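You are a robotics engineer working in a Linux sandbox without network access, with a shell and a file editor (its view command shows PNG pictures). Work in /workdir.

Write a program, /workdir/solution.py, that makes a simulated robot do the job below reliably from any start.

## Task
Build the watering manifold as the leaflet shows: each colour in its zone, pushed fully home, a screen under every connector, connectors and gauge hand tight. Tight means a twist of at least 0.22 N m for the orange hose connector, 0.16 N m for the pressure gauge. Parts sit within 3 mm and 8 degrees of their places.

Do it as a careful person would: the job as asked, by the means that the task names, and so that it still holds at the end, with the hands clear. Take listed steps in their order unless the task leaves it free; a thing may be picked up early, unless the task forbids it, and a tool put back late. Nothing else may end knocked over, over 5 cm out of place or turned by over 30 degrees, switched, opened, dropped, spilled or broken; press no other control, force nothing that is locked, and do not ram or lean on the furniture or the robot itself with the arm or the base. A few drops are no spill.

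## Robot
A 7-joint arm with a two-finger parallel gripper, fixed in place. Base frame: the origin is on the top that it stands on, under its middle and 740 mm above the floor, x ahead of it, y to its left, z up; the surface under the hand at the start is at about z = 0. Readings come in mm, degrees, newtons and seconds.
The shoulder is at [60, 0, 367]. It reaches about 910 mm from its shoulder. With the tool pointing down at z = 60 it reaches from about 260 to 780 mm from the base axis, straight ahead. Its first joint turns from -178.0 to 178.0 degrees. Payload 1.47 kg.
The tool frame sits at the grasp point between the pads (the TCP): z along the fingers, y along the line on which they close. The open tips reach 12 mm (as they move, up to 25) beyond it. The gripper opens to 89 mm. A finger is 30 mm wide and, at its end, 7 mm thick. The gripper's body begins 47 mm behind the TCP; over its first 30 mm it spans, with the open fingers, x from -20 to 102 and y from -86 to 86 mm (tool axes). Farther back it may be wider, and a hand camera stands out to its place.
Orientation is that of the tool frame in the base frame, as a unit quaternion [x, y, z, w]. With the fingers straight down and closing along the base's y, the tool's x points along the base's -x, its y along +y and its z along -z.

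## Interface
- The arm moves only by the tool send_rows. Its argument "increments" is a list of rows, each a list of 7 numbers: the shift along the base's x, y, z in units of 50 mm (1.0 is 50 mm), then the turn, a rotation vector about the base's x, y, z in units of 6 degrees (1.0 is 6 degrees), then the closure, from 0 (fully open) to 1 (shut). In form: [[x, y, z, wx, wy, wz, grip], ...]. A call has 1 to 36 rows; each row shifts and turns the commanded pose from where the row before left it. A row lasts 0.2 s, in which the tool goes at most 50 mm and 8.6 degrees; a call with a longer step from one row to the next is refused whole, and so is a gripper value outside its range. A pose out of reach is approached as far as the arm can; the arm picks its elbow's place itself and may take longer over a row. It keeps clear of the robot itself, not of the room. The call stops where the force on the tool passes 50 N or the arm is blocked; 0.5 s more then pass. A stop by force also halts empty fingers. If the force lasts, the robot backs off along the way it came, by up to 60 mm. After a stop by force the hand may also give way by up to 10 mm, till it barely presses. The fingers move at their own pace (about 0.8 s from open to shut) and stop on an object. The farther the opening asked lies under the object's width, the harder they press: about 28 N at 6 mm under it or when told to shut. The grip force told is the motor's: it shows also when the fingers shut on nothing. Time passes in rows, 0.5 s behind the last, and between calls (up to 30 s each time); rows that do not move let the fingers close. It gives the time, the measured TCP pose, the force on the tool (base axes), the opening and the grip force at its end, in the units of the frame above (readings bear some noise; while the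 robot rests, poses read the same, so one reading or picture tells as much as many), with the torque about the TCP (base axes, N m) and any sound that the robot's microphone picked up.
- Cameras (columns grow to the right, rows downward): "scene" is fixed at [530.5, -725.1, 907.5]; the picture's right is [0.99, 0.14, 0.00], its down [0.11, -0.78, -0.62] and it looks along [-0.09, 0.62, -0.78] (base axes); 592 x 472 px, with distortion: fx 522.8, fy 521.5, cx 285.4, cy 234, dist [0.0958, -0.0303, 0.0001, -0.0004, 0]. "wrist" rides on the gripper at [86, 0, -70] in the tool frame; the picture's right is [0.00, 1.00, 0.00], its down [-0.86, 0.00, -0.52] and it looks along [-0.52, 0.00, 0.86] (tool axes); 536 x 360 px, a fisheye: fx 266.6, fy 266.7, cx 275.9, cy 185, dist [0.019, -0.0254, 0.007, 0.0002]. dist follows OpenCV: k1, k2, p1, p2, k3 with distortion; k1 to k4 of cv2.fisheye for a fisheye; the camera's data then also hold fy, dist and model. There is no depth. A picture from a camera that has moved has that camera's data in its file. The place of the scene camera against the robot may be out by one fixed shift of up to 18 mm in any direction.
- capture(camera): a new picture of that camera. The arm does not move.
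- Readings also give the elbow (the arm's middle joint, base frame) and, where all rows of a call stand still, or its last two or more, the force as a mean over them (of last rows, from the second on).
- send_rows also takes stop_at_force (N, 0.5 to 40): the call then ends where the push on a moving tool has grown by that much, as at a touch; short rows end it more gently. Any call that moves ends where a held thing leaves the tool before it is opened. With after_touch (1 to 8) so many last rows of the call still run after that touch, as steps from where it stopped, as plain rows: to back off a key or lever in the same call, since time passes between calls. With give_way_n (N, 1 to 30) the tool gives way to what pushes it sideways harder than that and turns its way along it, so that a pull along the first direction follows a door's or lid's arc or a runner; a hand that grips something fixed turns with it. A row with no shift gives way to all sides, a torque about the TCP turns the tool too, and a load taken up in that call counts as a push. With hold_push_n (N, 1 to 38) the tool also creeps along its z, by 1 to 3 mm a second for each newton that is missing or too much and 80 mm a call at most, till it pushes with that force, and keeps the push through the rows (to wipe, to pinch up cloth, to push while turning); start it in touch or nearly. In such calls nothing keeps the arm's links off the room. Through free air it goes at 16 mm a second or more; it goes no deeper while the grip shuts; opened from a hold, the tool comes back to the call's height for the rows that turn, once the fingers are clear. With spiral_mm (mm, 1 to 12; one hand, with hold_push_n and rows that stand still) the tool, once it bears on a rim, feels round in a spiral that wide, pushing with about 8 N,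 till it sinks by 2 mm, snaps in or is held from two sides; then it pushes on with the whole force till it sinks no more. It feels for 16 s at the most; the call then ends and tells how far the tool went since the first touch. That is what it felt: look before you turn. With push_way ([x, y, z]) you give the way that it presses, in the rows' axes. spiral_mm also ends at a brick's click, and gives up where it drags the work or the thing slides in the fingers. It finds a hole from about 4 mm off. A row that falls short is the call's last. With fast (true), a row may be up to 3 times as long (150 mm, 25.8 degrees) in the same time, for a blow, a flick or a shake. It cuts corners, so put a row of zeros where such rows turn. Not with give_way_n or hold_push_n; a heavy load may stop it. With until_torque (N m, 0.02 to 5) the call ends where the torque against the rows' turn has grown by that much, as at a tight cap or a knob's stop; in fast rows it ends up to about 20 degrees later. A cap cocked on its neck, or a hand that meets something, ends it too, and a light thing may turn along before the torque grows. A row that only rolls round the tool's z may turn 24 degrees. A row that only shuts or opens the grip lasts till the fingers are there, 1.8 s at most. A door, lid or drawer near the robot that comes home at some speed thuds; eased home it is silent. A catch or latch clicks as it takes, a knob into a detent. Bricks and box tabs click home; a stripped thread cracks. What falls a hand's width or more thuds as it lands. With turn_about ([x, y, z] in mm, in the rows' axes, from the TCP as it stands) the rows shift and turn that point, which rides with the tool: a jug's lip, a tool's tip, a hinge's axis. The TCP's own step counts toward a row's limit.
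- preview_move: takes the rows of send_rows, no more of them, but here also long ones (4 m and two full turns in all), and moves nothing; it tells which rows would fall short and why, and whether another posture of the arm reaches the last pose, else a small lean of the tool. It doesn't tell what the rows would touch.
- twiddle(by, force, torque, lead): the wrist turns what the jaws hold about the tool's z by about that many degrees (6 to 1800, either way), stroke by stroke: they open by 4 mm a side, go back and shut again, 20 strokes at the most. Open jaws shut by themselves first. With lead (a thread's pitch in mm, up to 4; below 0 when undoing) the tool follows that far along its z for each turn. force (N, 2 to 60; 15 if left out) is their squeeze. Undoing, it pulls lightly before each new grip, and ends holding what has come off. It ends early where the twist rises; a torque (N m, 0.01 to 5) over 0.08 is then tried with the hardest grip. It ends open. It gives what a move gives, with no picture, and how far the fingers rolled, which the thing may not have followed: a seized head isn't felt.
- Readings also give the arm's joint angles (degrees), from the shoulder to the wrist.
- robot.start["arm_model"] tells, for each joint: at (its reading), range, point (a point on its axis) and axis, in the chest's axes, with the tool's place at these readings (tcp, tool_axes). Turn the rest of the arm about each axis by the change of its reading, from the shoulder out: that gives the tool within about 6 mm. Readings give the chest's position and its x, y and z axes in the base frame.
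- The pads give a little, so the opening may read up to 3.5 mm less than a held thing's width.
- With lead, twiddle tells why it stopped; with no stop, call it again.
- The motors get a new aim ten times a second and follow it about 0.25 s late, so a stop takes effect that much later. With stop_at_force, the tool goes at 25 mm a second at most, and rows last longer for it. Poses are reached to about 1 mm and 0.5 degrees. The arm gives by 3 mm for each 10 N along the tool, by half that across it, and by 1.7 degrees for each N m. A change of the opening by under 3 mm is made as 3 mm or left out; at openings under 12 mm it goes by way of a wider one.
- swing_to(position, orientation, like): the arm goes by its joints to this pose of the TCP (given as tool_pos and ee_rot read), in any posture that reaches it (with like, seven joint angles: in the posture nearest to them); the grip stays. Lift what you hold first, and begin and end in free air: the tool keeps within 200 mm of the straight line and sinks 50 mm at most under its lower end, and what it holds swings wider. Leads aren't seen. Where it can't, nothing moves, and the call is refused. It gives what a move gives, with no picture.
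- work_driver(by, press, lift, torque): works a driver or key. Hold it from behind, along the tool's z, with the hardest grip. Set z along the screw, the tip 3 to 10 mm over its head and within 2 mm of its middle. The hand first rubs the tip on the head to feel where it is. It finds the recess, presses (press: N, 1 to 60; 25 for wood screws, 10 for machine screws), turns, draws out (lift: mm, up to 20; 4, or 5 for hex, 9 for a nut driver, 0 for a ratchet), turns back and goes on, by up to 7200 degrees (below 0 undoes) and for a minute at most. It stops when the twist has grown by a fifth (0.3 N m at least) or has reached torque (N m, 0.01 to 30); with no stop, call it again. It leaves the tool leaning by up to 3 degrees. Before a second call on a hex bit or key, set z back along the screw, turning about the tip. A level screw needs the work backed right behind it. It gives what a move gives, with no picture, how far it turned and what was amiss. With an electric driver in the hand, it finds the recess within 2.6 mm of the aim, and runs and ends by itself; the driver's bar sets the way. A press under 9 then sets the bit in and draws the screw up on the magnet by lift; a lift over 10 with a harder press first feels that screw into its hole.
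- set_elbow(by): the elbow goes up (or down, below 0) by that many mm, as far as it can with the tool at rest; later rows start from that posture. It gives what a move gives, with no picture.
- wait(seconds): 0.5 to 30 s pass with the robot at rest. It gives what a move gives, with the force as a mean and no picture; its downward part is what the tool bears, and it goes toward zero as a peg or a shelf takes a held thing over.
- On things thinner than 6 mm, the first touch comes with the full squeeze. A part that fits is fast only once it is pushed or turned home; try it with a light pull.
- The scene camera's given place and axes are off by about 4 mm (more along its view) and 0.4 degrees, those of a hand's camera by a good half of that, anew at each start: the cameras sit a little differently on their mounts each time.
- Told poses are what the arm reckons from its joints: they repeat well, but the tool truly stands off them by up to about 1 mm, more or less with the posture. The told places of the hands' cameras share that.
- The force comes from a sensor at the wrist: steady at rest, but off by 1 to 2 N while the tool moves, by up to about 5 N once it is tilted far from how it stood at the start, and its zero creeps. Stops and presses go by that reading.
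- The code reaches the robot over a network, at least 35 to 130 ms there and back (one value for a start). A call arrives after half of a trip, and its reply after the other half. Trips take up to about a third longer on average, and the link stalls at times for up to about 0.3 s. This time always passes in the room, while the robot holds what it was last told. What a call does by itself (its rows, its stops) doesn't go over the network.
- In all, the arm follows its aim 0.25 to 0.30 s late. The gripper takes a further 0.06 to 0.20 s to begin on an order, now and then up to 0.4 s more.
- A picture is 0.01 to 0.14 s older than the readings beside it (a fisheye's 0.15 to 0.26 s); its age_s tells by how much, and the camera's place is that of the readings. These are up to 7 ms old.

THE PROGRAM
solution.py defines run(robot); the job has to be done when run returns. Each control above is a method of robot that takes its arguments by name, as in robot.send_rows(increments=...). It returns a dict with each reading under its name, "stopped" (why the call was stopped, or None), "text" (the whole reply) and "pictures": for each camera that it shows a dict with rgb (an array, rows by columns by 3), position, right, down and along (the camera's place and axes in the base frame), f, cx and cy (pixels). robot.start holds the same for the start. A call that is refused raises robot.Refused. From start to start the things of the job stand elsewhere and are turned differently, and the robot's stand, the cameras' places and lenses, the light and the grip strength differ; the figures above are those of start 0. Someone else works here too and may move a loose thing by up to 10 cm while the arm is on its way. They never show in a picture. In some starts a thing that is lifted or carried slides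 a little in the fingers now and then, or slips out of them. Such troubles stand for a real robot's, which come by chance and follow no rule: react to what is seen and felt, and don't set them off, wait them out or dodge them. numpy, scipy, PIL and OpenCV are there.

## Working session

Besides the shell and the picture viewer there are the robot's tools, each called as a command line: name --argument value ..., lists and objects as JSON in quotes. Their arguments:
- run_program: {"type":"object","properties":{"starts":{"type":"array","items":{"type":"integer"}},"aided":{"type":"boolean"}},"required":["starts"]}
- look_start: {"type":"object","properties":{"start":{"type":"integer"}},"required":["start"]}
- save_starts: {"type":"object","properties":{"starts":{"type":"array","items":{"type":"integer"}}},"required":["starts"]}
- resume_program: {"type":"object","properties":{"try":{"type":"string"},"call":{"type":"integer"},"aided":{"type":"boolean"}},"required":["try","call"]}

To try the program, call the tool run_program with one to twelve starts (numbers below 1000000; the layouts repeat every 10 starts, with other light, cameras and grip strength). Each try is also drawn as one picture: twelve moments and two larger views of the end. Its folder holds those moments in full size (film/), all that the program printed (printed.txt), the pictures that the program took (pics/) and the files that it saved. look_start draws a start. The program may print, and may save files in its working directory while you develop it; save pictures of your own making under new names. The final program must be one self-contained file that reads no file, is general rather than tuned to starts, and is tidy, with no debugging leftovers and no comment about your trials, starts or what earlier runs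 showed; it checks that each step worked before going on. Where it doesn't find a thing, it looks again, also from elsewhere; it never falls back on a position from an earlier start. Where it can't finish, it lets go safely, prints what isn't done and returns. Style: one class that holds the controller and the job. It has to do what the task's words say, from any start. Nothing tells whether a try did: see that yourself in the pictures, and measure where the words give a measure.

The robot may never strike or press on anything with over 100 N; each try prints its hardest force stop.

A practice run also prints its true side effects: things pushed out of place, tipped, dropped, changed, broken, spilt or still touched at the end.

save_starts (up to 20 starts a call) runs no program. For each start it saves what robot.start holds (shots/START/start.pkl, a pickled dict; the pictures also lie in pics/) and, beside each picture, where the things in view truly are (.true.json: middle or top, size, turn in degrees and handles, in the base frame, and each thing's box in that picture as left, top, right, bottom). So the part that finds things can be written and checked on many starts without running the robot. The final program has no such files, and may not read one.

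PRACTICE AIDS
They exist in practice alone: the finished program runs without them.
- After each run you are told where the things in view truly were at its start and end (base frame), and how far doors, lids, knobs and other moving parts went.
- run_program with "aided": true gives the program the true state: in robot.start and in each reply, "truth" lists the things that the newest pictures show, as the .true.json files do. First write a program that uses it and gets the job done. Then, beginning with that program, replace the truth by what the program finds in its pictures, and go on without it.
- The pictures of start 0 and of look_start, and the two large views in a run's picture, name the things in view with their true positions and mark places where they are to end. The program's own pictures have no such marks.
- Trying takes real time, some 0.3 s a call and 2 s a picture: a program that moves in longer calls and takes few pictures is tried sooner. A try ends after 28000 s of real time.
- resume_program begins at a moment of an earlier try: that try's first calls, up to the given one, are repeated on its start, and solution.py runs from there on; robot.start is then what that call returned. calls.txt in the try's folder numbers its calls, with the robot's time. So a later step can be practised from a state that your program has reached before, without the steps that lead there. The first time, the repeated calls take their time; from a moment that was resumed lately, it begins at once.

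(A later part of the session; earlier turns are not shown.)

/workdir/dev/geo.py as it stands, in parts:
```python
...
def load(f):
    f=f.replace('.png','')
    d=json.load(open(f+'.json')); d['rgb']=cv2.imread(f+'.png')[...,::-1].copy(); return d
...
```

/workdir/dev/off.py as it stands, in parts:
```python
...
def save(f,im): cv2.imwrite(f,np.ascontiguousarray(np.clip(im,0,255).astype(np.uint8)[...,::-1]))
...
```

run_program --starts '[600,611,622,633,644,655,666,677,688,699]'

```text
start 600: the program ran to its end; ended at 2290 s after 1316 calls; force stops 2, the hardest at 50 N; side effects: none; picture: runs/072_start600/film.png
truly, at the start (base frame, mm): filter screen middle [271.0, -112.0, 9.0], turned -98.0 degrees; filter screen middle [426.0, 260.0, 9.0], turned -134.0 degrees; filter screen middle [524.0, -161.0, 8.0], turned -78.0 degrees; white riser middle [481.0, 110.0, 13.0], turned 27.0 degrees; red shut-off valve middle [469.0, -308.0, 16.0], turned 68.0 degrees; orange hose connector middle [349.0, 134.0, 20.0], turned 77.0 degrees; grey riser middle [439.0, -69.0, 13.0], turned 34.0 degrees; blue shut-off valve middle [698.0, -292.0, 16.0], turned 153.0 degrees; orange hose connector middle [491.0, 249.0, 20.0], turned 44.0 degrees; purple riser middle [648.0, -52.0, 13.0], turned 22.0 degrees; green shut-off valve middle [725.0, -144.0, 19.0], turned -105.0 degrees; orange hose connector middle [874.0, -121.0, 20.0], turned 150.0 degrees; pressure gauge middle [617.0, -225.0, 22.0], turned -131.0 degrees; yellow stem plug middle [356.0, 222.0, 7.0], turned 135.0 degrees; white stem plug middle [353.0, 282.0, 7.0], turned 135.0 degrees; blue stem plug middle [349.0, 342.0, 7.0], turned 135.0 degrees
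truly, at the end (base frame, mm): white riser middle [465.0, 12.0, 84.0], turned -60.0 degrees; red shut-off valve middle [460.0, 7.0, 129.0], turned -45.0 degrees; orange hose connector middle [465.0, 12.0, 172.0], turned -59.0 degrees; grey riser middle [521.0, -45.0, 91.0], turned -132.0 degrees; blue shut-off valve middle [517.0, -49.0, 143.0], turned -45.0 degrees; orange hose connector middle [522.0, -45.0, 186.0], turned -70.0 degrees; purple riser middle [578.0, -101.0, 98.0], turned -120.0 degrees; green shut-off valve middle [573.0, -106.0, 157.0], turned -44.0 degrees; orange hose connector middle [578.0, -102.0, 200.0], turned 1.0 degrees; pressure gauge middle [634.0, -158.0, 83.0], turned -128.0 degrees; plywood screen holder middle [464.0, -158.0, 13.0], turned -45.0 degrees; manifold leaflet middle [711.0, 89.0, 133.0], turned -45.0 degrees
Setback: the white riser has not gone home
Setback: the white riser has slid in the fingers
Setback: the purple riser has not gone home
The manifold is built.

start 611: the program ran to its end; ended at 2330 s after 1419 calls; force stops 1, the hardest at 50 N; side effects: none; picture: runs/072_start611/film.png
truly, at the start (base frame, mm): filter screen middle [387.0, 176.0, 9.0], turned -10.0 degrees; filter screen middle [298.0, 70.0, 9.0], turned 89.0 degrees; filter screen middle [448.0, 141.0, 9.0], turned 110.0 degrees; white riser middle [556.0, 33.0, 13.0], turned 35.0 degrees; red shut-off valve middle [648.0, -52.0, 16.0], turned 133.0 degrees; orange hose connector middle [296.0, -174.0, 20.0], turned -7.0 degrees; grey riser middle [395.0, 86.0, 13.0], turned 110.0 degrees; blue shut-off valve middle [726.0, -116.0, 16.0], turned -19.0 degrees; orange hose connector middle [226.0, -105.0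, 20.0], turned -82.0 degrees; purple riser middle [340.0, -14.0, 13.0], turned 14.0 degrees; green shut-off valve middle [707.0, -273.0, 16.0], turned -47.0 degrees; orange hose connector middle [388.0, -226.0, 20.0], turned 88.0 degrees; pressure gauge middle [489.0, -349.0, 22.0], turned 63.0 degrees; yellow stem plug middle [356.0, 222.0, 7.0], turned 135.0 degrees; manifold leaflet middle [711.0, 89.0, 133.0], turned -45.0 degrees; yellow tube middle [281.0, 146.0, 5.0]
truly, at the end (base frame, mm): white riser middle [465.0, 12.0, 84.0], turned -86.0 degrees; red shut-off valve middle [460.0, 7.0, 129.0], turned -46.0 degrees; orange hose connector middle [521.0, -44.0, 186.0], turned -26.0 degrees; grey riser middle [521.0, -45.0, 91.0], turned -128.0 degrees; blue shut-off valve middle [516.0, -49.0, 143.0], turned -46.0 degrees; orange hose connector middle [578.0, -101.0, 200.0], turned -15.0 degrees; purple riser middle [578.0, -101.0, 98.0], turned -118.0 degrees; green shut-off valve middle [573.0, -106.0, 157.0], turned -46.0 degrees; orange hose connector middle [464.0, 12.0, 172.0], turned -129.0 degrees; pressure gauge middle [634.0, -158.0, 83.0], turned 144.0 degrees; plywood screen holder middle [465.0, -158.0, 13.0], turned -45.0 degrees; manifold leaflet middle [711.0, 89.0, 133.0], turned -45.0 degrees
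Setback: the white riser has not gone home
Setback: the grey riser has not gone home
Setback: the purple riser has not gone home
Setback: the connector has taken a twist of only 0.25 N m
Setback: the connector has taken a twist of only 0.25 N m
The manifold is built.

start 622: the program ran to its end; ended at 1996 s after 1211 calls; force stops 1, the hardest at 50 N; side effects: none; picture: runs/072_start622/film.png
truly, at the start (base frame, mm): filter screen middle [570.0, 243.0, 7.0], turned 10.0 degrees; filter screen middle [363.0, 126.0, 7.0], turned -149.0 degrees; filter screen middle [407.0, -24.0, 7.0], turned -169.0 degrees; white riser middle [711.0, 258.0, 11.0], turned -162.0 degrees; red shut-off valve middle [218.0, 172.0, 14.0], turned 81.0 degrees; orange hose connector middle [460.0, -5.0, 18.0], turned -70.0 degrees; grey riser middle [587.0, 323.0, 11.0], turned -55.0 degrees; blue shut-off valve middle [346.0, -20.0, 14.0], turned 1.0 degrees; orange hose connector middle [675.0, 72.0, 18.0], turned 149.0 degrees; purple riser middle [618.0, -6.0, 11.0], turned 94.0 degrees; green shut-off valve middle [294.0, 366.0, 14.0], turned 180.0 degrees; orange hose connector middle [459.0, 296.0, 18.0], turned 144.0 degrees; pressure gauge middle [317.0, 270.0, 20.0], turned 60.0 degrees; plywood screen holder middle [460.0, 183.0, 11.0], turned 180.0 degrees
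truly, at the end (base frame, mm): white riser middle [580.0, 63.0, 82.0], turned 108.0 degrees; red shut-off valve middle [580.0, 70.0, 127.0], turned 180.0 degrees; orange hose connector middle [420.0, 63.0, 198.0], turned 64.0 degrees; grey riser middle [500.0, 63.0, 89.0], turned 112.0 degrees; blue shut-off valve middle [500.0, 70.0, 141.0], turned -179.0 degrees; orange hose connector middle [580.0, 64.0, 170.0], turned -10.0 degrees; purple riser middle [420.0, 63.0, 96.0], turned 34.0 degrees; green shut-off valve middle [420.0, 70.0, 155.0], turned -180.0 degrees; orange hose connector middle [500.0, 63.0, 184.0], turned -160.0 degrees; pressure gauge middle [340.0, 63.0, 81.0], turned 101.0 degrees; plywood screen holder middle [460.0, 183.0, 11.0], turned 180.0 degrees; manifold leaflet middle [460.0, -166.0, 131.0], turned 180.0 degrees
Setback: the grey riser has not gone home
Setback: the purple riser has slid in the fingers
Setback: the connector has taken a twist of only 0.26 N m
The manifold is built.

start 633: the program ran to its end; ended at 2509 s after 1490 calls; force stops 0; side effects: none; picture: runs/072_start633/film.png
truly, at the start (base frame, mm): filter screen middle [720.0, -163.0, 9.0], turned 123.0 degrees; filter screen middle [461.0, -271.0, 9.0], turned -120.0 degrees; filter screen middle [560.0, -176.0, 9.0], turned -140.0 degrees; white riser middle [269.0, -139.0, 13.0], turned -108.0 degrees; red shut-off valve middle [817.0, -177.0, 16.0], turned -123.0 degrees; orange hose connector middle [299.0, 62.0, 20.0], turned 124.0 degrees; grey riser middle [538.0, 37.0, 13.0], turned 34.0 degrees; blue shut-off valve middle [380.0, -205.0, 16.0], turned -104.0 degrees; orange hose connector middle [220.0, -8.0, 20.0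], turned 178.0 degrees; purple riser middle [417.0, 149.0, 13.0], turned -104.0 degrees; green shut-off valve middle [566.0, -369.0, 16.0], turned 96.0 degrees; orange hose connector middle [737.0, -245.0, 20.0], turned 126.0 degrees; pressure gauge middle [677.0, -103.0, 22.0], turned 43.0 degrees; plywood screen holder middle [465.0, -158.0, 13.0], turned -45.0 degrees; manifold leaflet middle [689.0, 99.0, 133.0], turned -46.0 degrees; yellow tube middle [281.0, 146.0, 5.0]
truly, at the end (base frame, mm): white riser middle [465.0, 12.0, 84.0], turned -58.0 degrees; red shut-off valve middle [460.0, 7.0, 129.0], turned -46.0 degrees; orange hose connector middle [464.0, 12.0, 172.0], turned 113.0 degrees; grey riser middle [521.0, -45.0, 91.0], turned -88.0 degrees; blue shut-off valve middle [516.0, -49.0, 143.0], turned -45.0 degrees; orange hose connector middle [521.0, -45.0, 186.0], turned -21.0 degrees; purple riser middle [578.0, -101.0, 98.0], turned -106.0 degrees; green shut-off valve middle [573.0, -106.0, 157.0], turned -44.0 degrees; orange hose connector middle [578.0, -101.0, 200.0], turned -121.0 degrees; pressure gauge middle [634.0, -158.0, 83.0], turned -175.0 degrees; plywood screen holder middle [465.0, -158.0, 13.0], turned -45.0 degrees; manifold leaflet middle [689.0, 100.0, 133.0], turned -46.0 degrees
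Setback: the white riser has not gone home
Setback: the fingers met something on their way to the grey riser
Setback: the grey riser has not gone home
Setback: the purple riser has not gone home
Setback: the connector has taken a twist of only 0.26 N m
Setback: the connector has taken a twist of only 0.24 N m
The manifold is built.

start 644: the program ran to its end; ended at 2227 s after 1319 calls; force stops 1, the hardest at 50 N; side effects: none; picture: runs/072_start644/film.png
truly, at the start (base frame, mm): filter screen middle [40.0, -429.0, 9.0], turned 151.0 degrees; filter screen middle [322.0, -190.0, 9.0], turned -19.0 degrees; filter screen middle [320.0, -256.0, 9.0], turned -162.0 degrees; white riser middle [100.0, -345.0, 13.0], turned 85.0 degrees; red shut-off valve middle [38.0, -700.0, 16.0], turned 171.0 degrees; orange hose connector middle [374.0, -455.0, 20.0], turned 136.0 degrees; grey riser middle [374.0, -335.0, 13.0], turned -35.0 degrees; blue shut-off valve middle [45.0, -513.0, 16.0], turned 52.0 degrees; orange hose connector middle [80.0, -280.0, 20.0], turned 82.0 degrees; purple riser middle [149.0, -219.0, 13.0], turned 158.0 degrees; green shut-off valve middle [197.0, -705.0, 16.0], turned 6.0 degrees; orange hose connector middle [86.0, -607.0, 20.0], turned 38.0 degrees; pressure gauge middle [271.0, -712.0, 22.0], turned -93.0 degrees; plywood screen holder middle [167.0, -490.0, 13.0], turned -90.0 degrees; yellow stem plug middle [145.0, -145.0, 7.0], turned 90.0 degrees; yellow tube middle [252.0, -145.0, 5.0]
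truly, at the end (base frame, mm): white riser middle [287.0, -370.0, 84.0], turned -133.0 degrees; red shut-off valve middle [281.0, -370.0, 129.0], turned -89.0 degrees; orange hose connector middle [288.0, -370.0, 172.0], turned -36.0 degrees; grey riser middle [287.0, -450.0, 91.0], turned -157.0 degrees; blue shut-off valve middle [281.0, -450.0, 143.0], turned -89.0 degrees; orange hose connector middle [287.0, -530.0, 200.0], turned 30.0 degrees; purple riser middle [287.0, -530.0, 98.0], turned -151.0 degrees; green shut-off valve middle [280.0, -530.0, 157.0], turned -90.0 degrees; orange hose connector middle [287.0, -450.0, 186.0], turned 160.0 degrees; pressure gauge middle [287.0, -610.0, 83.0], turned 49.0 degrees; plywood screen holder middle [167.0, -490.0, 13.0], turned -90.0 degrees; manifold leaflet middle [516.0, -490.0, 133.0], turned -90.0 degrees
Setback: the grey riser has not gone home
Setback: the purple riser has not gone home
Setback: the connector has taken a twist of only 0.26 N m
The manifold is built.

start 655: the program ran to its end; ended at 2091 s after 1218 calls; force stops 0; side effects: none; picture: runs/072_start655/film.png
truly, at the start (base frame, mm): filter screen middle [420.0, 328.0, 7.0], turned 71.0 degrees; filter screen middle [794.0, -49.0, 7.0], turned 132.0 degrees; filter screen middle [785.0, 204.0, 7.0], turned 14.0 degrees; white riser middle [755.0, 52.0, 11.0], turned -154.0 degrees; red shut-off valve middle [506.0, -10.0, 17.0], turned 115.0 degrees; orange hose connector middle [718.0, 164.0, 18.0], turned -27.0 degrees; grey riser middle [644.0, 361.0, 11.0], turned 28.0 degrees; blue shut-off valve middle [413.0, -24.0, 14.0], turned 168.0 degrees; orange hose connector middle [687.0, 277.0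, 18.0], turned 130.0 degrees; purple riser middle [523.0, 284.0, 11.0], turned -124.0 degrees; green shut-off valve middle [251.0, -21.0, 14.0], turned -60.0 degrees; orange hose connector middle [336.0, 139.0, 18.0], turned -102.0 degrees; pressure gauge middle [339.0, 332.0, 20.0], turned 106.0 degrees; unfolded red t-shirt middle [-68.0, 333.0, 26.0], its own corners (two of the hem, then the upper outer ends) [[-91.0, 388.0, 6.0], [-44.0, 363.0, 2.0], [-102.0, 324.0, 1.0], [78.0, 335.0, 7.0]], the middle of its top edge [-30.0, 294.0, 2.0], 20% lying open; plywood screen holder middle [510.0, 183.0, 11.0], turned 180.0 degrees
truly, at the end (base frame, mm): white riser middle [630.0, 63.0, 82.0], turned 89.0 degrees; red shut-off valve middle [630.0, 70.0, 127.0], turned -179.0 degrees; orange hose connector middle [551.0, 63.0, 184.0], turned -100.0 degrees; grey riser middle [550.0, 63.0, 89.0], turned 85.0 degrees; blue shut-off valve middle [550.0, 70.0, 141.0], turned 180.0 degrees; orange hose connector middle [470.0, 63.0, 198.0], turned 179.0 degrees; purple riser middle [470.0, 63.0, 96.0], turned 80.0 degrees; green shut-off valve middle [470.0, 70.0, 155.0], turned 179.0 degrees; orange hose connector middle [631.0, 64.0, 170.0], turned -14.0 degrees; pressure gauge middle [390.0, 63.0, 81.0], turned -163.0 degrees; plywood screen holder middle [510.0, 183.0, 11.0], turned 180.0 degrees; manifold leaflet middle [529.0, -169.0, 131.0], turned 180.0 degrees
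Setback: the white riser has not gone home
Setback: the purple riser has not gone home
The manifold is built.

start 666: the program ran to its end; ended at 2026 s after 1155 calls; force stops 0; side effects: none; picture: runs/072_start666/film.png
truly, at the start (base frame, mm): filter screen middle [774.0, 96.0, 7.0], turned -157.0 degrees; filter screen middle [515.0, 378.0, 7.0], turned 61.0 degrees; filter screen middle [246.0, 334.0, 7.0], turned -55.0 degrees; white riser middle [409.0, 333.0, 11.0], turned -133.0 degrees; red shut-off valve middle [173.0, -63.0, 15.0], turned -176.0 degrees; orange hose connector middle [685.0, 149.0, 18.0], turned 75.0 degrees; grey riser middle [705.0, 225.0, 11.0], turned 91.0 degrees; blue shut-off valve middle [240.0, 156.0, 14.0], turned 16.0 degrees; orange hose connector middle [718.0, 16.0, 18.0], turned 7.0 degrees; purple riser middle [633.0, 335.0, 11.0], turned 54.0 degrees; green shut-off valve middle [252.0, 49.0, 14.0], turned -8.0 degrees; orange hose connector middle [320.0, 358.0, 18.0], turned 117.0 degrees; pressure gauge middle [403.0, 39.0, 20.0], turned 114.0 degrees; plywood screen holder middle [460.0, 233.0, 11.0], turned 180.0 degrees
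truly, at the end (base frame, mm): white riser middle [580.0, 113.0, 82.0], turned 107.0 degrees; red shut-off valve middle [580.0, 120.0, 127.0], turned 179.0 degrees; orange hose connector middle [580.0, 113.0, 170.0], turned -117.0 degrees; grey riser middle [500.0, 113.0, 89.0], turned 88.0 degrees; blue shut-off valve middle [501.0, 120.0, 141.0], turned -180.0 degrees; orange hose connector middle [501.0, 113.0, 184.0], turned -68.0 degrees; purple riser middle [420.0, 113.0, 96.0], turned 82.0 degrees; green shut-off valve middle [420.0, 120.0, 155.0], turned -180.0 degrees; orange hose connector middle [420.0, 113.0, 198.0], turned -119.0 degrees; pressure gauge middle [340.0, 113.0, 81.0], turned -160.0 degrees; plywood screen holder middle [460.0, 233.0, 11.0], turned 180.0 degrees; manifold leaflet middle [460.0, -112.0, 131.0], turned 179.0 degrees
Setback: the gauge has slid in the fingers
The manifold is built.

start 677: the program ran to its end; ended at 2043 s after 1206 calls; force stops 0; side effects: none; picture: runs/072_start677/film.png
truly, at the start (base frame, mm): filter screen middle [572.0, 171.0, 7.0], turned 152.0 degrees; filter screen middle [379.0, 220.0, 15.0], turned 58.0 degrees; filter screen middle [675.0, 303.0, 7.0], turned -123.0 degrees; white riser middle [630.0, 409.0, 11.0], turned 156.0 degrees; red shut-off valve middle [442.0, 37.0, 17.0], turned 88.0 degrees; orange hose connector middle [674.0, 51.0, 18.0], turned -53.0 degrees; grey riser middle [614.0, 225.0, 11.0], turned 100.0 degrees; blue shut-off valve middle [209.0, 183.0, 14.0], turned -108.0 degrees; orange hose connector middle [520.0, 309.0, 18.0], turned -6.0 degrees; purple riser middle [373.0, 349.0, 11.0], turned 43.0 degrees; green shut-off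 valve middle [294.0, 18.0, 14.0], turned -131.0 degrees; orange hose connector middle [203.0, 103.0, 18.0], turned -90.0 degrees; pressure gauge middle [309.0, 196.0, 20.0], turned -62.0 degrees; manifold leaflet middle [410.0, -116.0, 131.0], turned -180.0 degrees; plywood screen holder middle [410.0, 233.0, 11.0], turned 180.0 degrees; yellow stem plug middle [755.0, 41.0, 5.0], turned 0.0 degrees
truly, at the end (base frame, mm): white riser middle [530.0, 113.0, 82.0], turned 106.0 degrees; red shut-off valve middle [530.0, 120.0, 127.0], turned -180.0 degrees; orange hose connector middle [530.0, 113.0, 170.0], turned 146.0 degrees; grey riser middle [450.0, 113.0, 89.0], turned 86.0 degrees; blue shut-off valve middle [450.0, 120.0, 141.0], turned 180.0 degrees; orange hose connector middle [450.0, 113.0, 184.0], turned 158.0 degrees; purple riser middle [370.0, 113.0, 96.0], turned 80.0 degrees; green shut-off valve middle [370.0, 120.0, 155.0], turned -180.0 degrees; orange hose connector middle [370.0, 114.0, 198.0], turned 63.0 degrees; pressure gauge middle [290.0, 113.0, 81.0], turned 165.0 degrees; plywood screen holder middle [410.0, 233.0, 11.0], turned 180.0 degrees; manifold leaflet middle [410.0, -116.0, 131.0], turned -180.0 degrees
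Setback: the white riser has not gone home
Setback: the purple riser slipped out of the fingers
Setback: the purple riser slipped out of the fingers
The manifold is built.

start 688: the program ran to its end; ended at 1886 s after 1117 calls; force stops 0; side effects: none; picture: runs/072_start688/film.png
truly, at the start (base frame, mm): filter screen middle [347.0, -229.0, 9.0], turned -79.0 degrees; filter screen middle [119.0, -170.0, 9.0], turned 38.0 degrees; filter screen middle [431.0, 146.0, 9.0], turned 177.0 degrees; white riser middle [545.0, 34.0, 13.0], turned 171.0 degrees; red shut-off valve middle [195.0, -302.0, 16.0], turned -149.0 degrees; orange hose connector middle [361.0, 142.0, 20.0], turned 144.0 degrees; grey riser middle [437.0, -143.0, 13.0], turned 113.0 degrees; blue shut-off valve middle [214.0, 12.0, 16.0], turned -39.0 degrees; orange hose connector middle [691.0, -65.0, 20.0], turned 76.0 degrees; purple riser middle [491.0, 106.0, 13.0], turned -69.0 degrees; green shut-off valve middle [252.0, -405.0, 16.0], turned -135.0 degrees; orange hose connector middle [278.0, 61.0, 20.0], turned 160.0 degrees; pressure gauge middle [403.0, 38.0, 22.0], turned 53.0 degrees; manifold leaflet middle [513.0, -287.0, 133.0], turned -135.0 degrees
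truly, at the end (base frame, mm): white riser middle [436.0, -40.0, 84.0], turned 58.0 degrees; red shut-off valve middle [431.0, -36.0, 129.0], turned -134.0 degrees; orange hose connector middle [380.0, -96.0, 186.0], turned 9.0 degrees; grey riser middle [380.0, -97.0, 91.0], turned -115.0 degrees; blue shut-off valve middle [375.0, -92.0, 143.0], turned -136.0 degrees; orange hose connector middle [436.0, -40.0, 172.0], turned -81.0 degrees; purple riser middle [323.0, -153.0, 98.0], turned -94.0 degrees; green shut-off valve middle [319.0, -149.0, 157.0], turned -134.0 degrees; orange hose connector middle [324.0, -154.0, 200.0], turned 132.0 degrees; pressure gauge middle [267.0, -210.0, 83.0], turned 156.0 degrees; plywood screen holder middle [267.0, -40.0, 13.0], turned -135.0 degrees; manifold leaflet middle [513.0, -287.0, 133.0], turned -135.0 degrees
Setback: the purple riser has not gone home
The manifold is built.

start 699: the program ran to its end; ended at 2201 s after 1266 calls; force stops 0; side effects: none; picture: runs/072_start699/film.png
truly, at the start (base frame, mm): filter screen middle [262.0, 226.0, 7.0], turned -34.0 degrees; filter screen middle [359.0, 255.0, 7.0], turned 115.0 degrees; filter screen middle [503.0, -23.0, 7.0], turned -158.0 degrees; white riser middle [524.0, 309.0, 11.0], turned 7.0 degrees; red shut-off valve middle [189.0, -28.0, 14.0], turned -51.0 degrees; orange hose connector middle [740.0, 140.0, 18.0], turned -96.0 degrees; grey riser middle [785.0, -104.0, 11.0], turned 70.0 degrees; blue shut-off valve middle [423.0, -16.0, 18.0], turned -132.0 degrees; orange hose connector middle [719.0, 65.0, 18.0], turned 134.0 degrees; purple riser middle [587.0, 130.0, 11.0], turned 90.0 degrees; green shut-off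 valve middle [367.0, 367.0, 14.0], turned -17.0 degrees; orange hose connector middle [457.0, 258.0, 18.0], turned -98.0 degrees; pressure gauge middle [657.0, 224.0, 20.0], turned 68.0 degrees; plywood screen holder middle [460.0, 183.0, 11.0], turned 180.0 degrees
truly, at the end (base frame, mm): white riser middle [580.0, 63.0, 82.0], turned 92.0 degrees; red shut-off valve middle [580.0, 70.0, 127.0], turned -179.0 degrees; orange hose connector middle [500.0, 63.0, 184.0], turned 131.0 degrees; grey riser middle [500.0, 63.0, 89.0], turned 41.0 degrees; blue shut-off valve middle [500.0, 70.0, 141.0], turned -180.0 degrees; orange hose connector middle [581.0, 63.0, 170.0], turned -139.0 degrees; purple riser middle [420.0, 63.0, 96.0], turned 53.0 degrees; green shut-off valve middle [420.0, 70.0, 155.0], turned 180.0 degrees; orange hose connector middle [420.0, 63.0, 198.0], turned 69.0 degrees; pressure gauge middle [340.0, 63.0, 81.0], turned 55.0 degrees; plywood screen holder middle [460.0, 183.0, 11.0], turned -180.0 degrees; manifold leaflet middle [460.0, -166.0, 131.0], turned -180.0 degrees
Setback: the white riser has not gone home
Setback: the grey riser has not gone home
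Setback: the grey riser has slid in the fingers
Setback: the purple riser slipped out of the fingers
The manifold is built.
```

```bash
cd /workdir; ls runs/072_start600 runs/072_start600/film; ls runs/072_start600/pics | wc -l; head -5 runs/072_start600/calls.txt | cut -c1-300; for d in runs/072_*; do echo $d $(grep -ci thud $d/calls.txt) $(grep -ci crack $d/calls.txt) $(grep -ci snap $d/calls.txt); done
```

```text
runs/072_start600:
calls.txt
film
film.png
pics
printed.txt
solution.py

runs/072_start600/film:
00_0s.png
01_41s.png
02_114s.png
03_219s.png
04_357s.png
05_546s.png
06_850s.png
07_1047s.png
08_1288s.png
09_1591s.png
10_1958s.png
11_2290s.png
176
1 0.2 s capture
2 1.4 s wait
3 1.5 s capture
4 4.4 s swing_to
5 5.5 s wait
runs/072_start600 0 0 0
runs/072_start611 0 0 0
runs/072_start622 0 0 0
runs/072_start633 0 0 0
runs/072_start644 0 0 0
runs/072_start655 0 0 0
runs/072_start666 0 0 0
runs/072_start677 0 0 0
runs/072_start688 0 0 0
runs/072_start699 0 0 0
```

View /workdir/runs/072_start677/film.png

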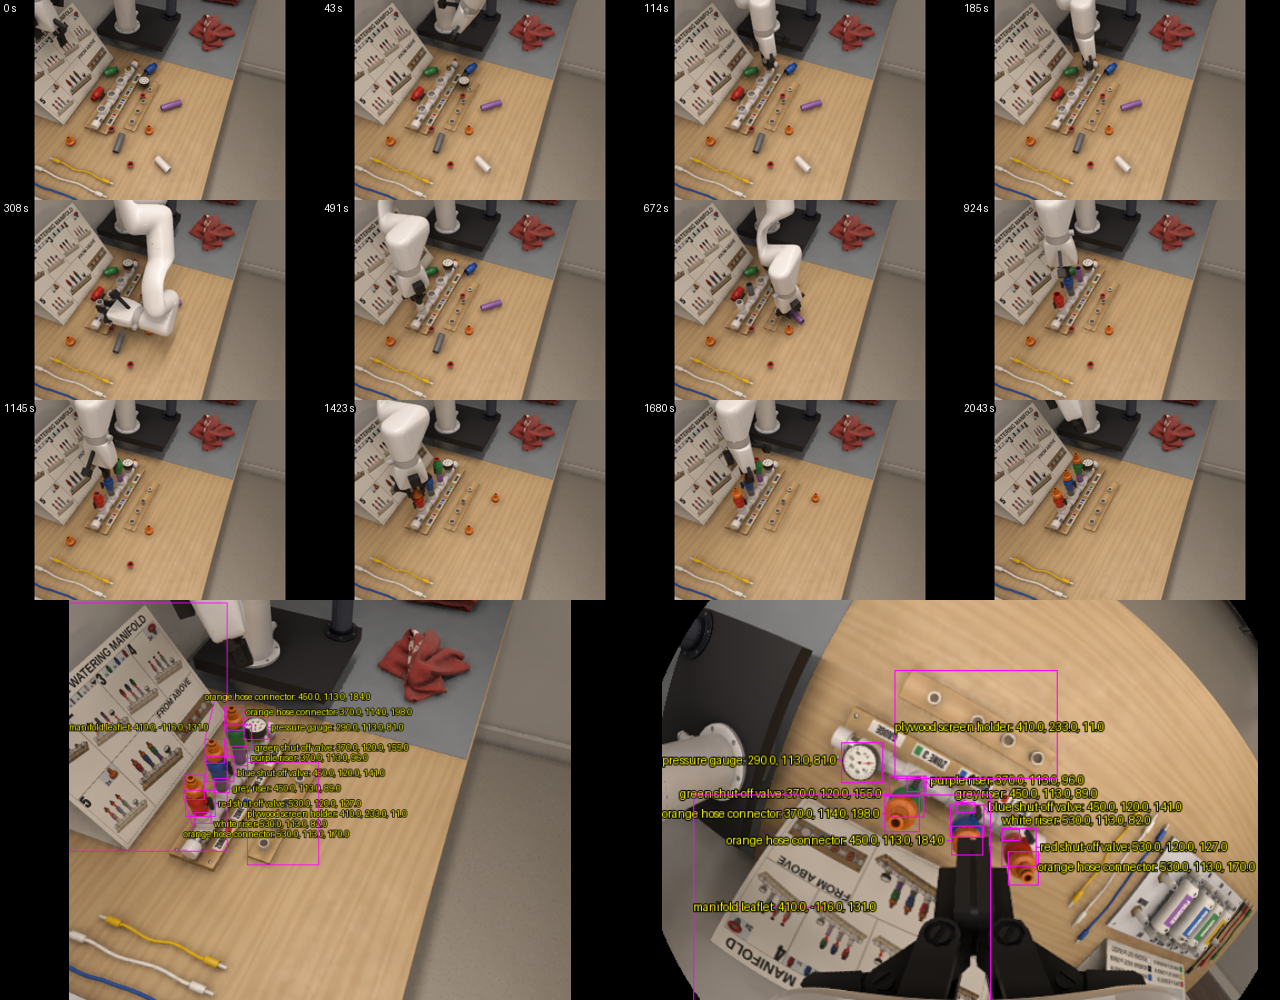

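```bash
cd /workdir && ls runs/072_start600/pics | tail -4; cat runs/072_start600/pics/$(ls runs/072_start600/pics | grep json | tail -1) | head -c 600; echo
cat > dev/screens_check.py <<'E'
import json, glob, numpy as np, cv2
from PIL import Image
M={0:(550,-73,0,-45),1:(550,-73,0,-45),3:(550,-73,0,-45),2:(460,63,-2,180),9:(460,63,-2,180),5:(510,63,-2,180),6:(460,113,-2,180),7:(410,113,-2,180),4:(287,-490,0,-90),8:(352,-125,0,-135)}
def proj(c,p):
    q=(p-np.array(c['position']))@np.array([c['right'],c['down'],c['along']]).T
    r=np.hypot(q[0],q[1]); t=np.arctan2(r,q[2]); s=t*np.polyval([*c['dist'][::-1],1],t*t)/r
    return q[:2]*s*[c['f'],c['fy']]+[c['cx'],c['cy']], np.linalg.norm(q)
rows=[]
for d in sorted(glob.glob('runs/072_*')):
    x,y,z,a=M[int(d[-1])]; a=np.radians(a); row=[]
    for X,L in ((-120,62),(-40,76),(40,90)):
        p=np.array([x+X*np.cos(a),y+X*np.sin(a),z+72-19+L-19+65.8+2])
        got=[]
        for f in sorted(glob.glob(d+'/pics/*wrist*.json')):
            if 'true' in f: continue
            c=json.load(open(f)); (u,v),dist=proj(c,p)
            if not(12<u<524 and 12<v<348) or c['position'][2]<p[2]+25: continue
            im=np.array(Image.open(f.replace('.json','.png') if not f.endswith('.png.json') else f[:-5]).convert('RGB'))
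            h=max(10,int(266*30/dist))
            crop=cv2.resize(cv2.getRectSubPix(im,(2*h,2*h),(float(u),float(v))),(96,96),interpolation=cv2.INTER_CUBIC)
            n=int(f.split('/')[-1].split('_')[0])
            l=np.log(crop[30:66,30:66].astype(float)+8); uu=l[...,0]-l[...,1]; vv=l[...,2]-l[...,1]
            hue=np.degrees(np.arctan2(vv,uu)); st=np.hypot(uu,vv)
            red=((abs(hue+8)<20)&(st>.4)).mean(); org=((abs(hue+53)<16)&(st>.6)).mean()
            got.append((n,red,org,crop))
        got.sort(key=lambda g:g[0])
        g=[g for g in got if g[1]>0.15 and g[2]<0.2][-3:]
        while len(g)<3: g.insert(0,(0,0,0,np.zeros((96,96,3),np.uint8)))
        for n,_,_,crop in g:
            cv2.putText(crop,f'{d[-3:]}:{n}',(1,10),0,0.35,(255,255,0),1); row.append(crop)
        row.append(np.full((96,8,3),255,np.uint8))
    rows.append(np.hstack(row))
Image.fromarray(np.vstack(rows)).save('dev/screens_072.png')
E
python dev/screens_check.py
```

```text
906_wrist.json
906_wrist.png
918_wrist.json
918_wrist.png
{"position": [455.6, 98.9, 297.4], "right": [0.9956, 0.0938, -0.0004], "down": [0.0804, -0.8524, 0.5167], "along": [0.0481, -0.5144, -0.8562], "f": 266.6, "cx": 275.9, "cy": 185.0, "fy": 266.7, "dist": [0.019, -0.0254, 0.007, 0.0002], "model": "fisheye", "age_s": 0.154}
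```

View /workdir/dev/screens_072.png

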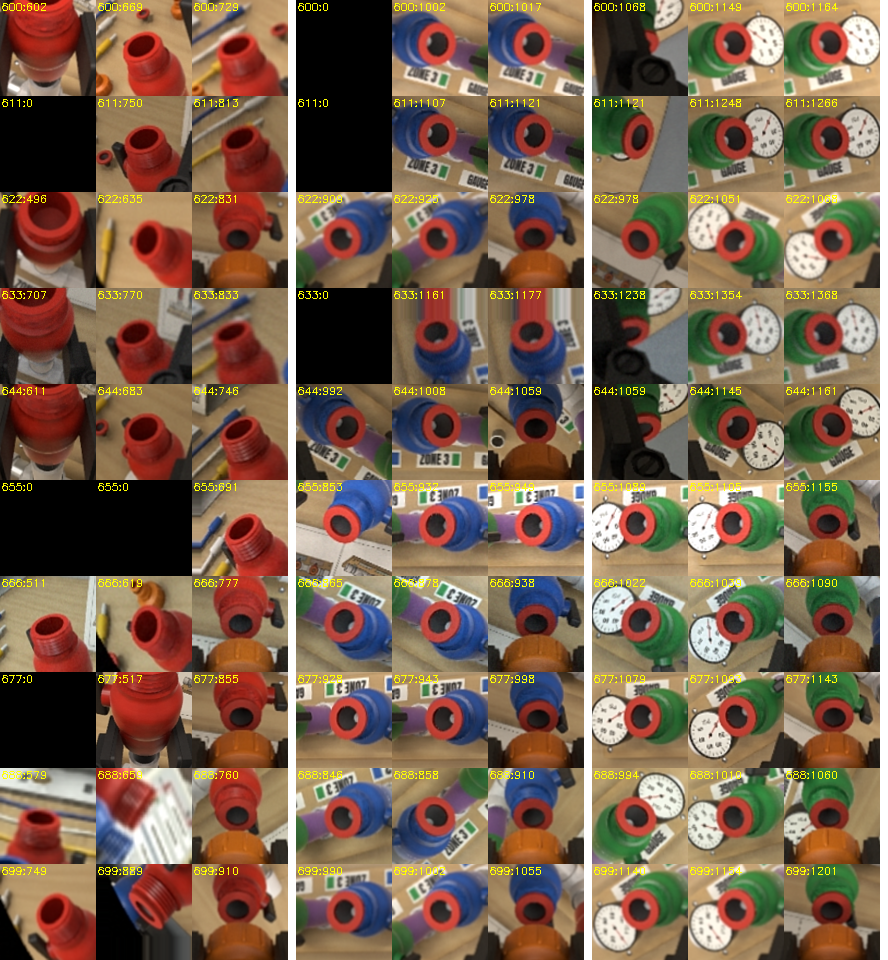

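```bash
cd /workdir && cat > dev/screens_check2.py <<'E'
exec(open('dev/screens_check.py').read().split('rows=[]')[0])
rows=[]
for s,lo,hi in ((600,729,1002),(611,813,1107),(633,833,1161),(644,746,992),(655,691,937)):
    d=f'runs/072_start{s}'; x,y,z,a=M[s%10]; a=np.radians(a); X,L=-120,62
    p=np.array([x+X*np.cos(a),y+X*np.sin(a),z+72-19+L-19+65.8+2]); got=[]
    for f in glob.glob(d+'/pics/*wrist.json'):
        n=int(f.split('/')[-1].split('_')[0])
        if not lo<n<=hi: continue
        c=json.load(open(f)); (u,v),dist=proj(c,p)
        if not(0<u<536 and 0<v<360): continue
        im=np.array(Image.open(f[:-5]+'.png').convert('RGB')); h=max(10,int(266*32/dist))
        crop=cv2.resize(cv2.getRectSubPix(im,(2*h,2*h),(float(u),float(v))),(150,150),interpolation=cv2.INTER_CUBIC)
        cv2.putText(crop,f'{s}:{n}',(1,10),0,0.4,(255,255,0),1); got.append((n,crop))
    g=[c for n,c in sorted(got,key=lambda g:g[0])][-6:]
    rows.append(np.hstack([np.zeros((150,150,3),np.uint8)]*(6-len(g))+g))
Image.fromarray(np.vstack(rows)).save('dev/screens_072b.png')
ims=[np.array(Image.open(sorted(glob.glob(d+'/film/11_*'))[0]).convert('RGB').resize((355,283))) for d in sorted(glob.glob('runs/072_*'))]
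ims+= [np.zeros_like(ims[0])]*2
Image.fromarray(np.vstack([np.hstack(ims[i:i+4]) for i in (0,4,8)])).save('dev/ends_072.png')
E
python dev/screens_check2.py; cmp solution.py runs/072_start699/solution.py && echo same
```

```text
same
```

View /workdir/dev/screens_072b.png

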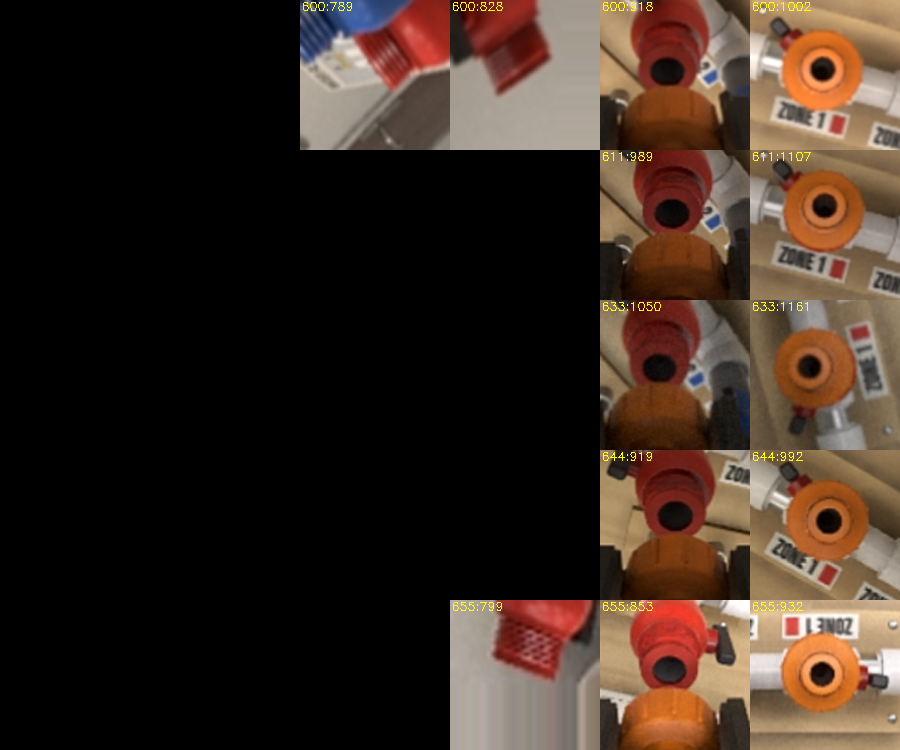

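View /workdir/dev/ends_072.png

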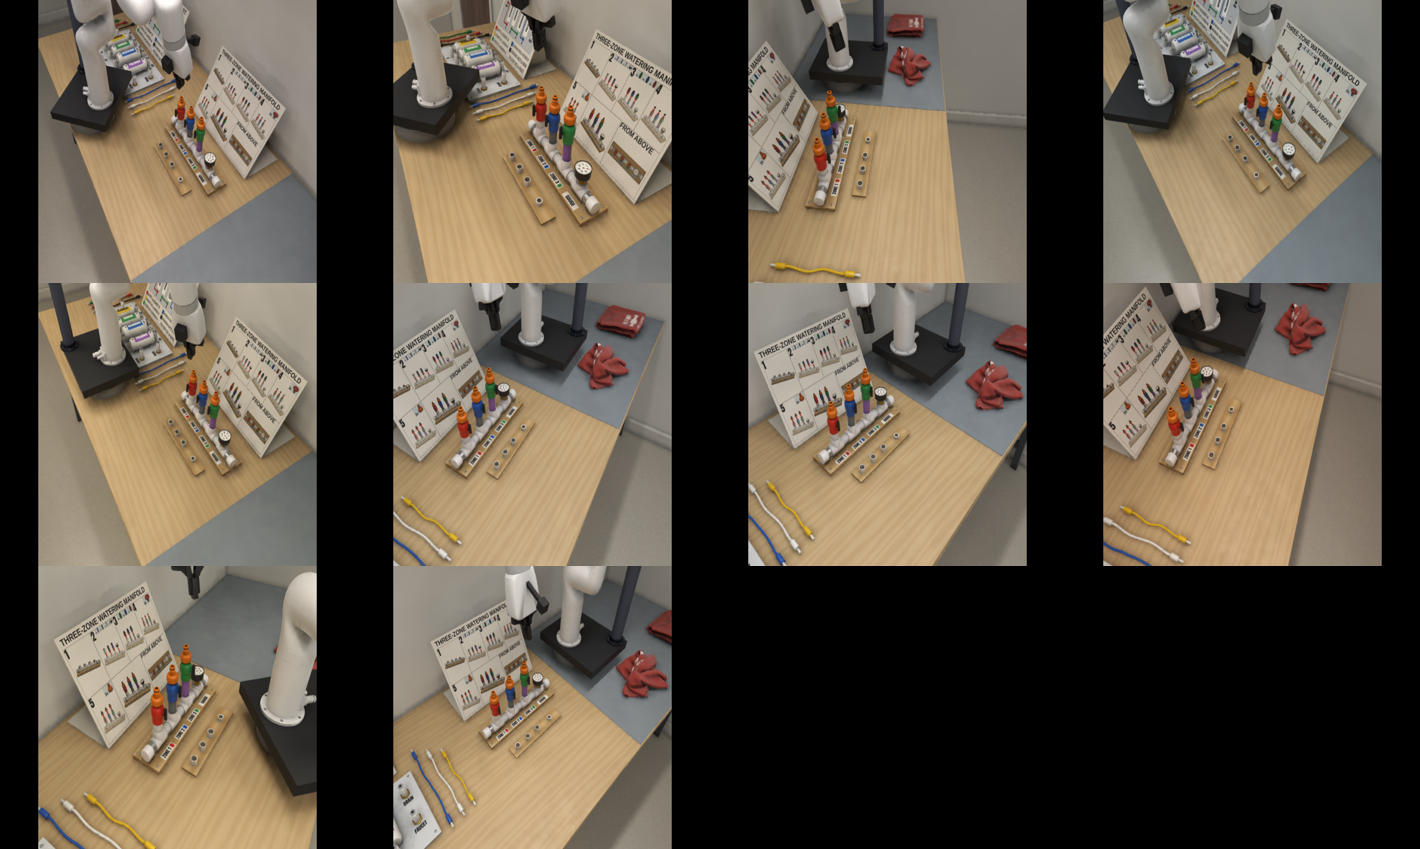

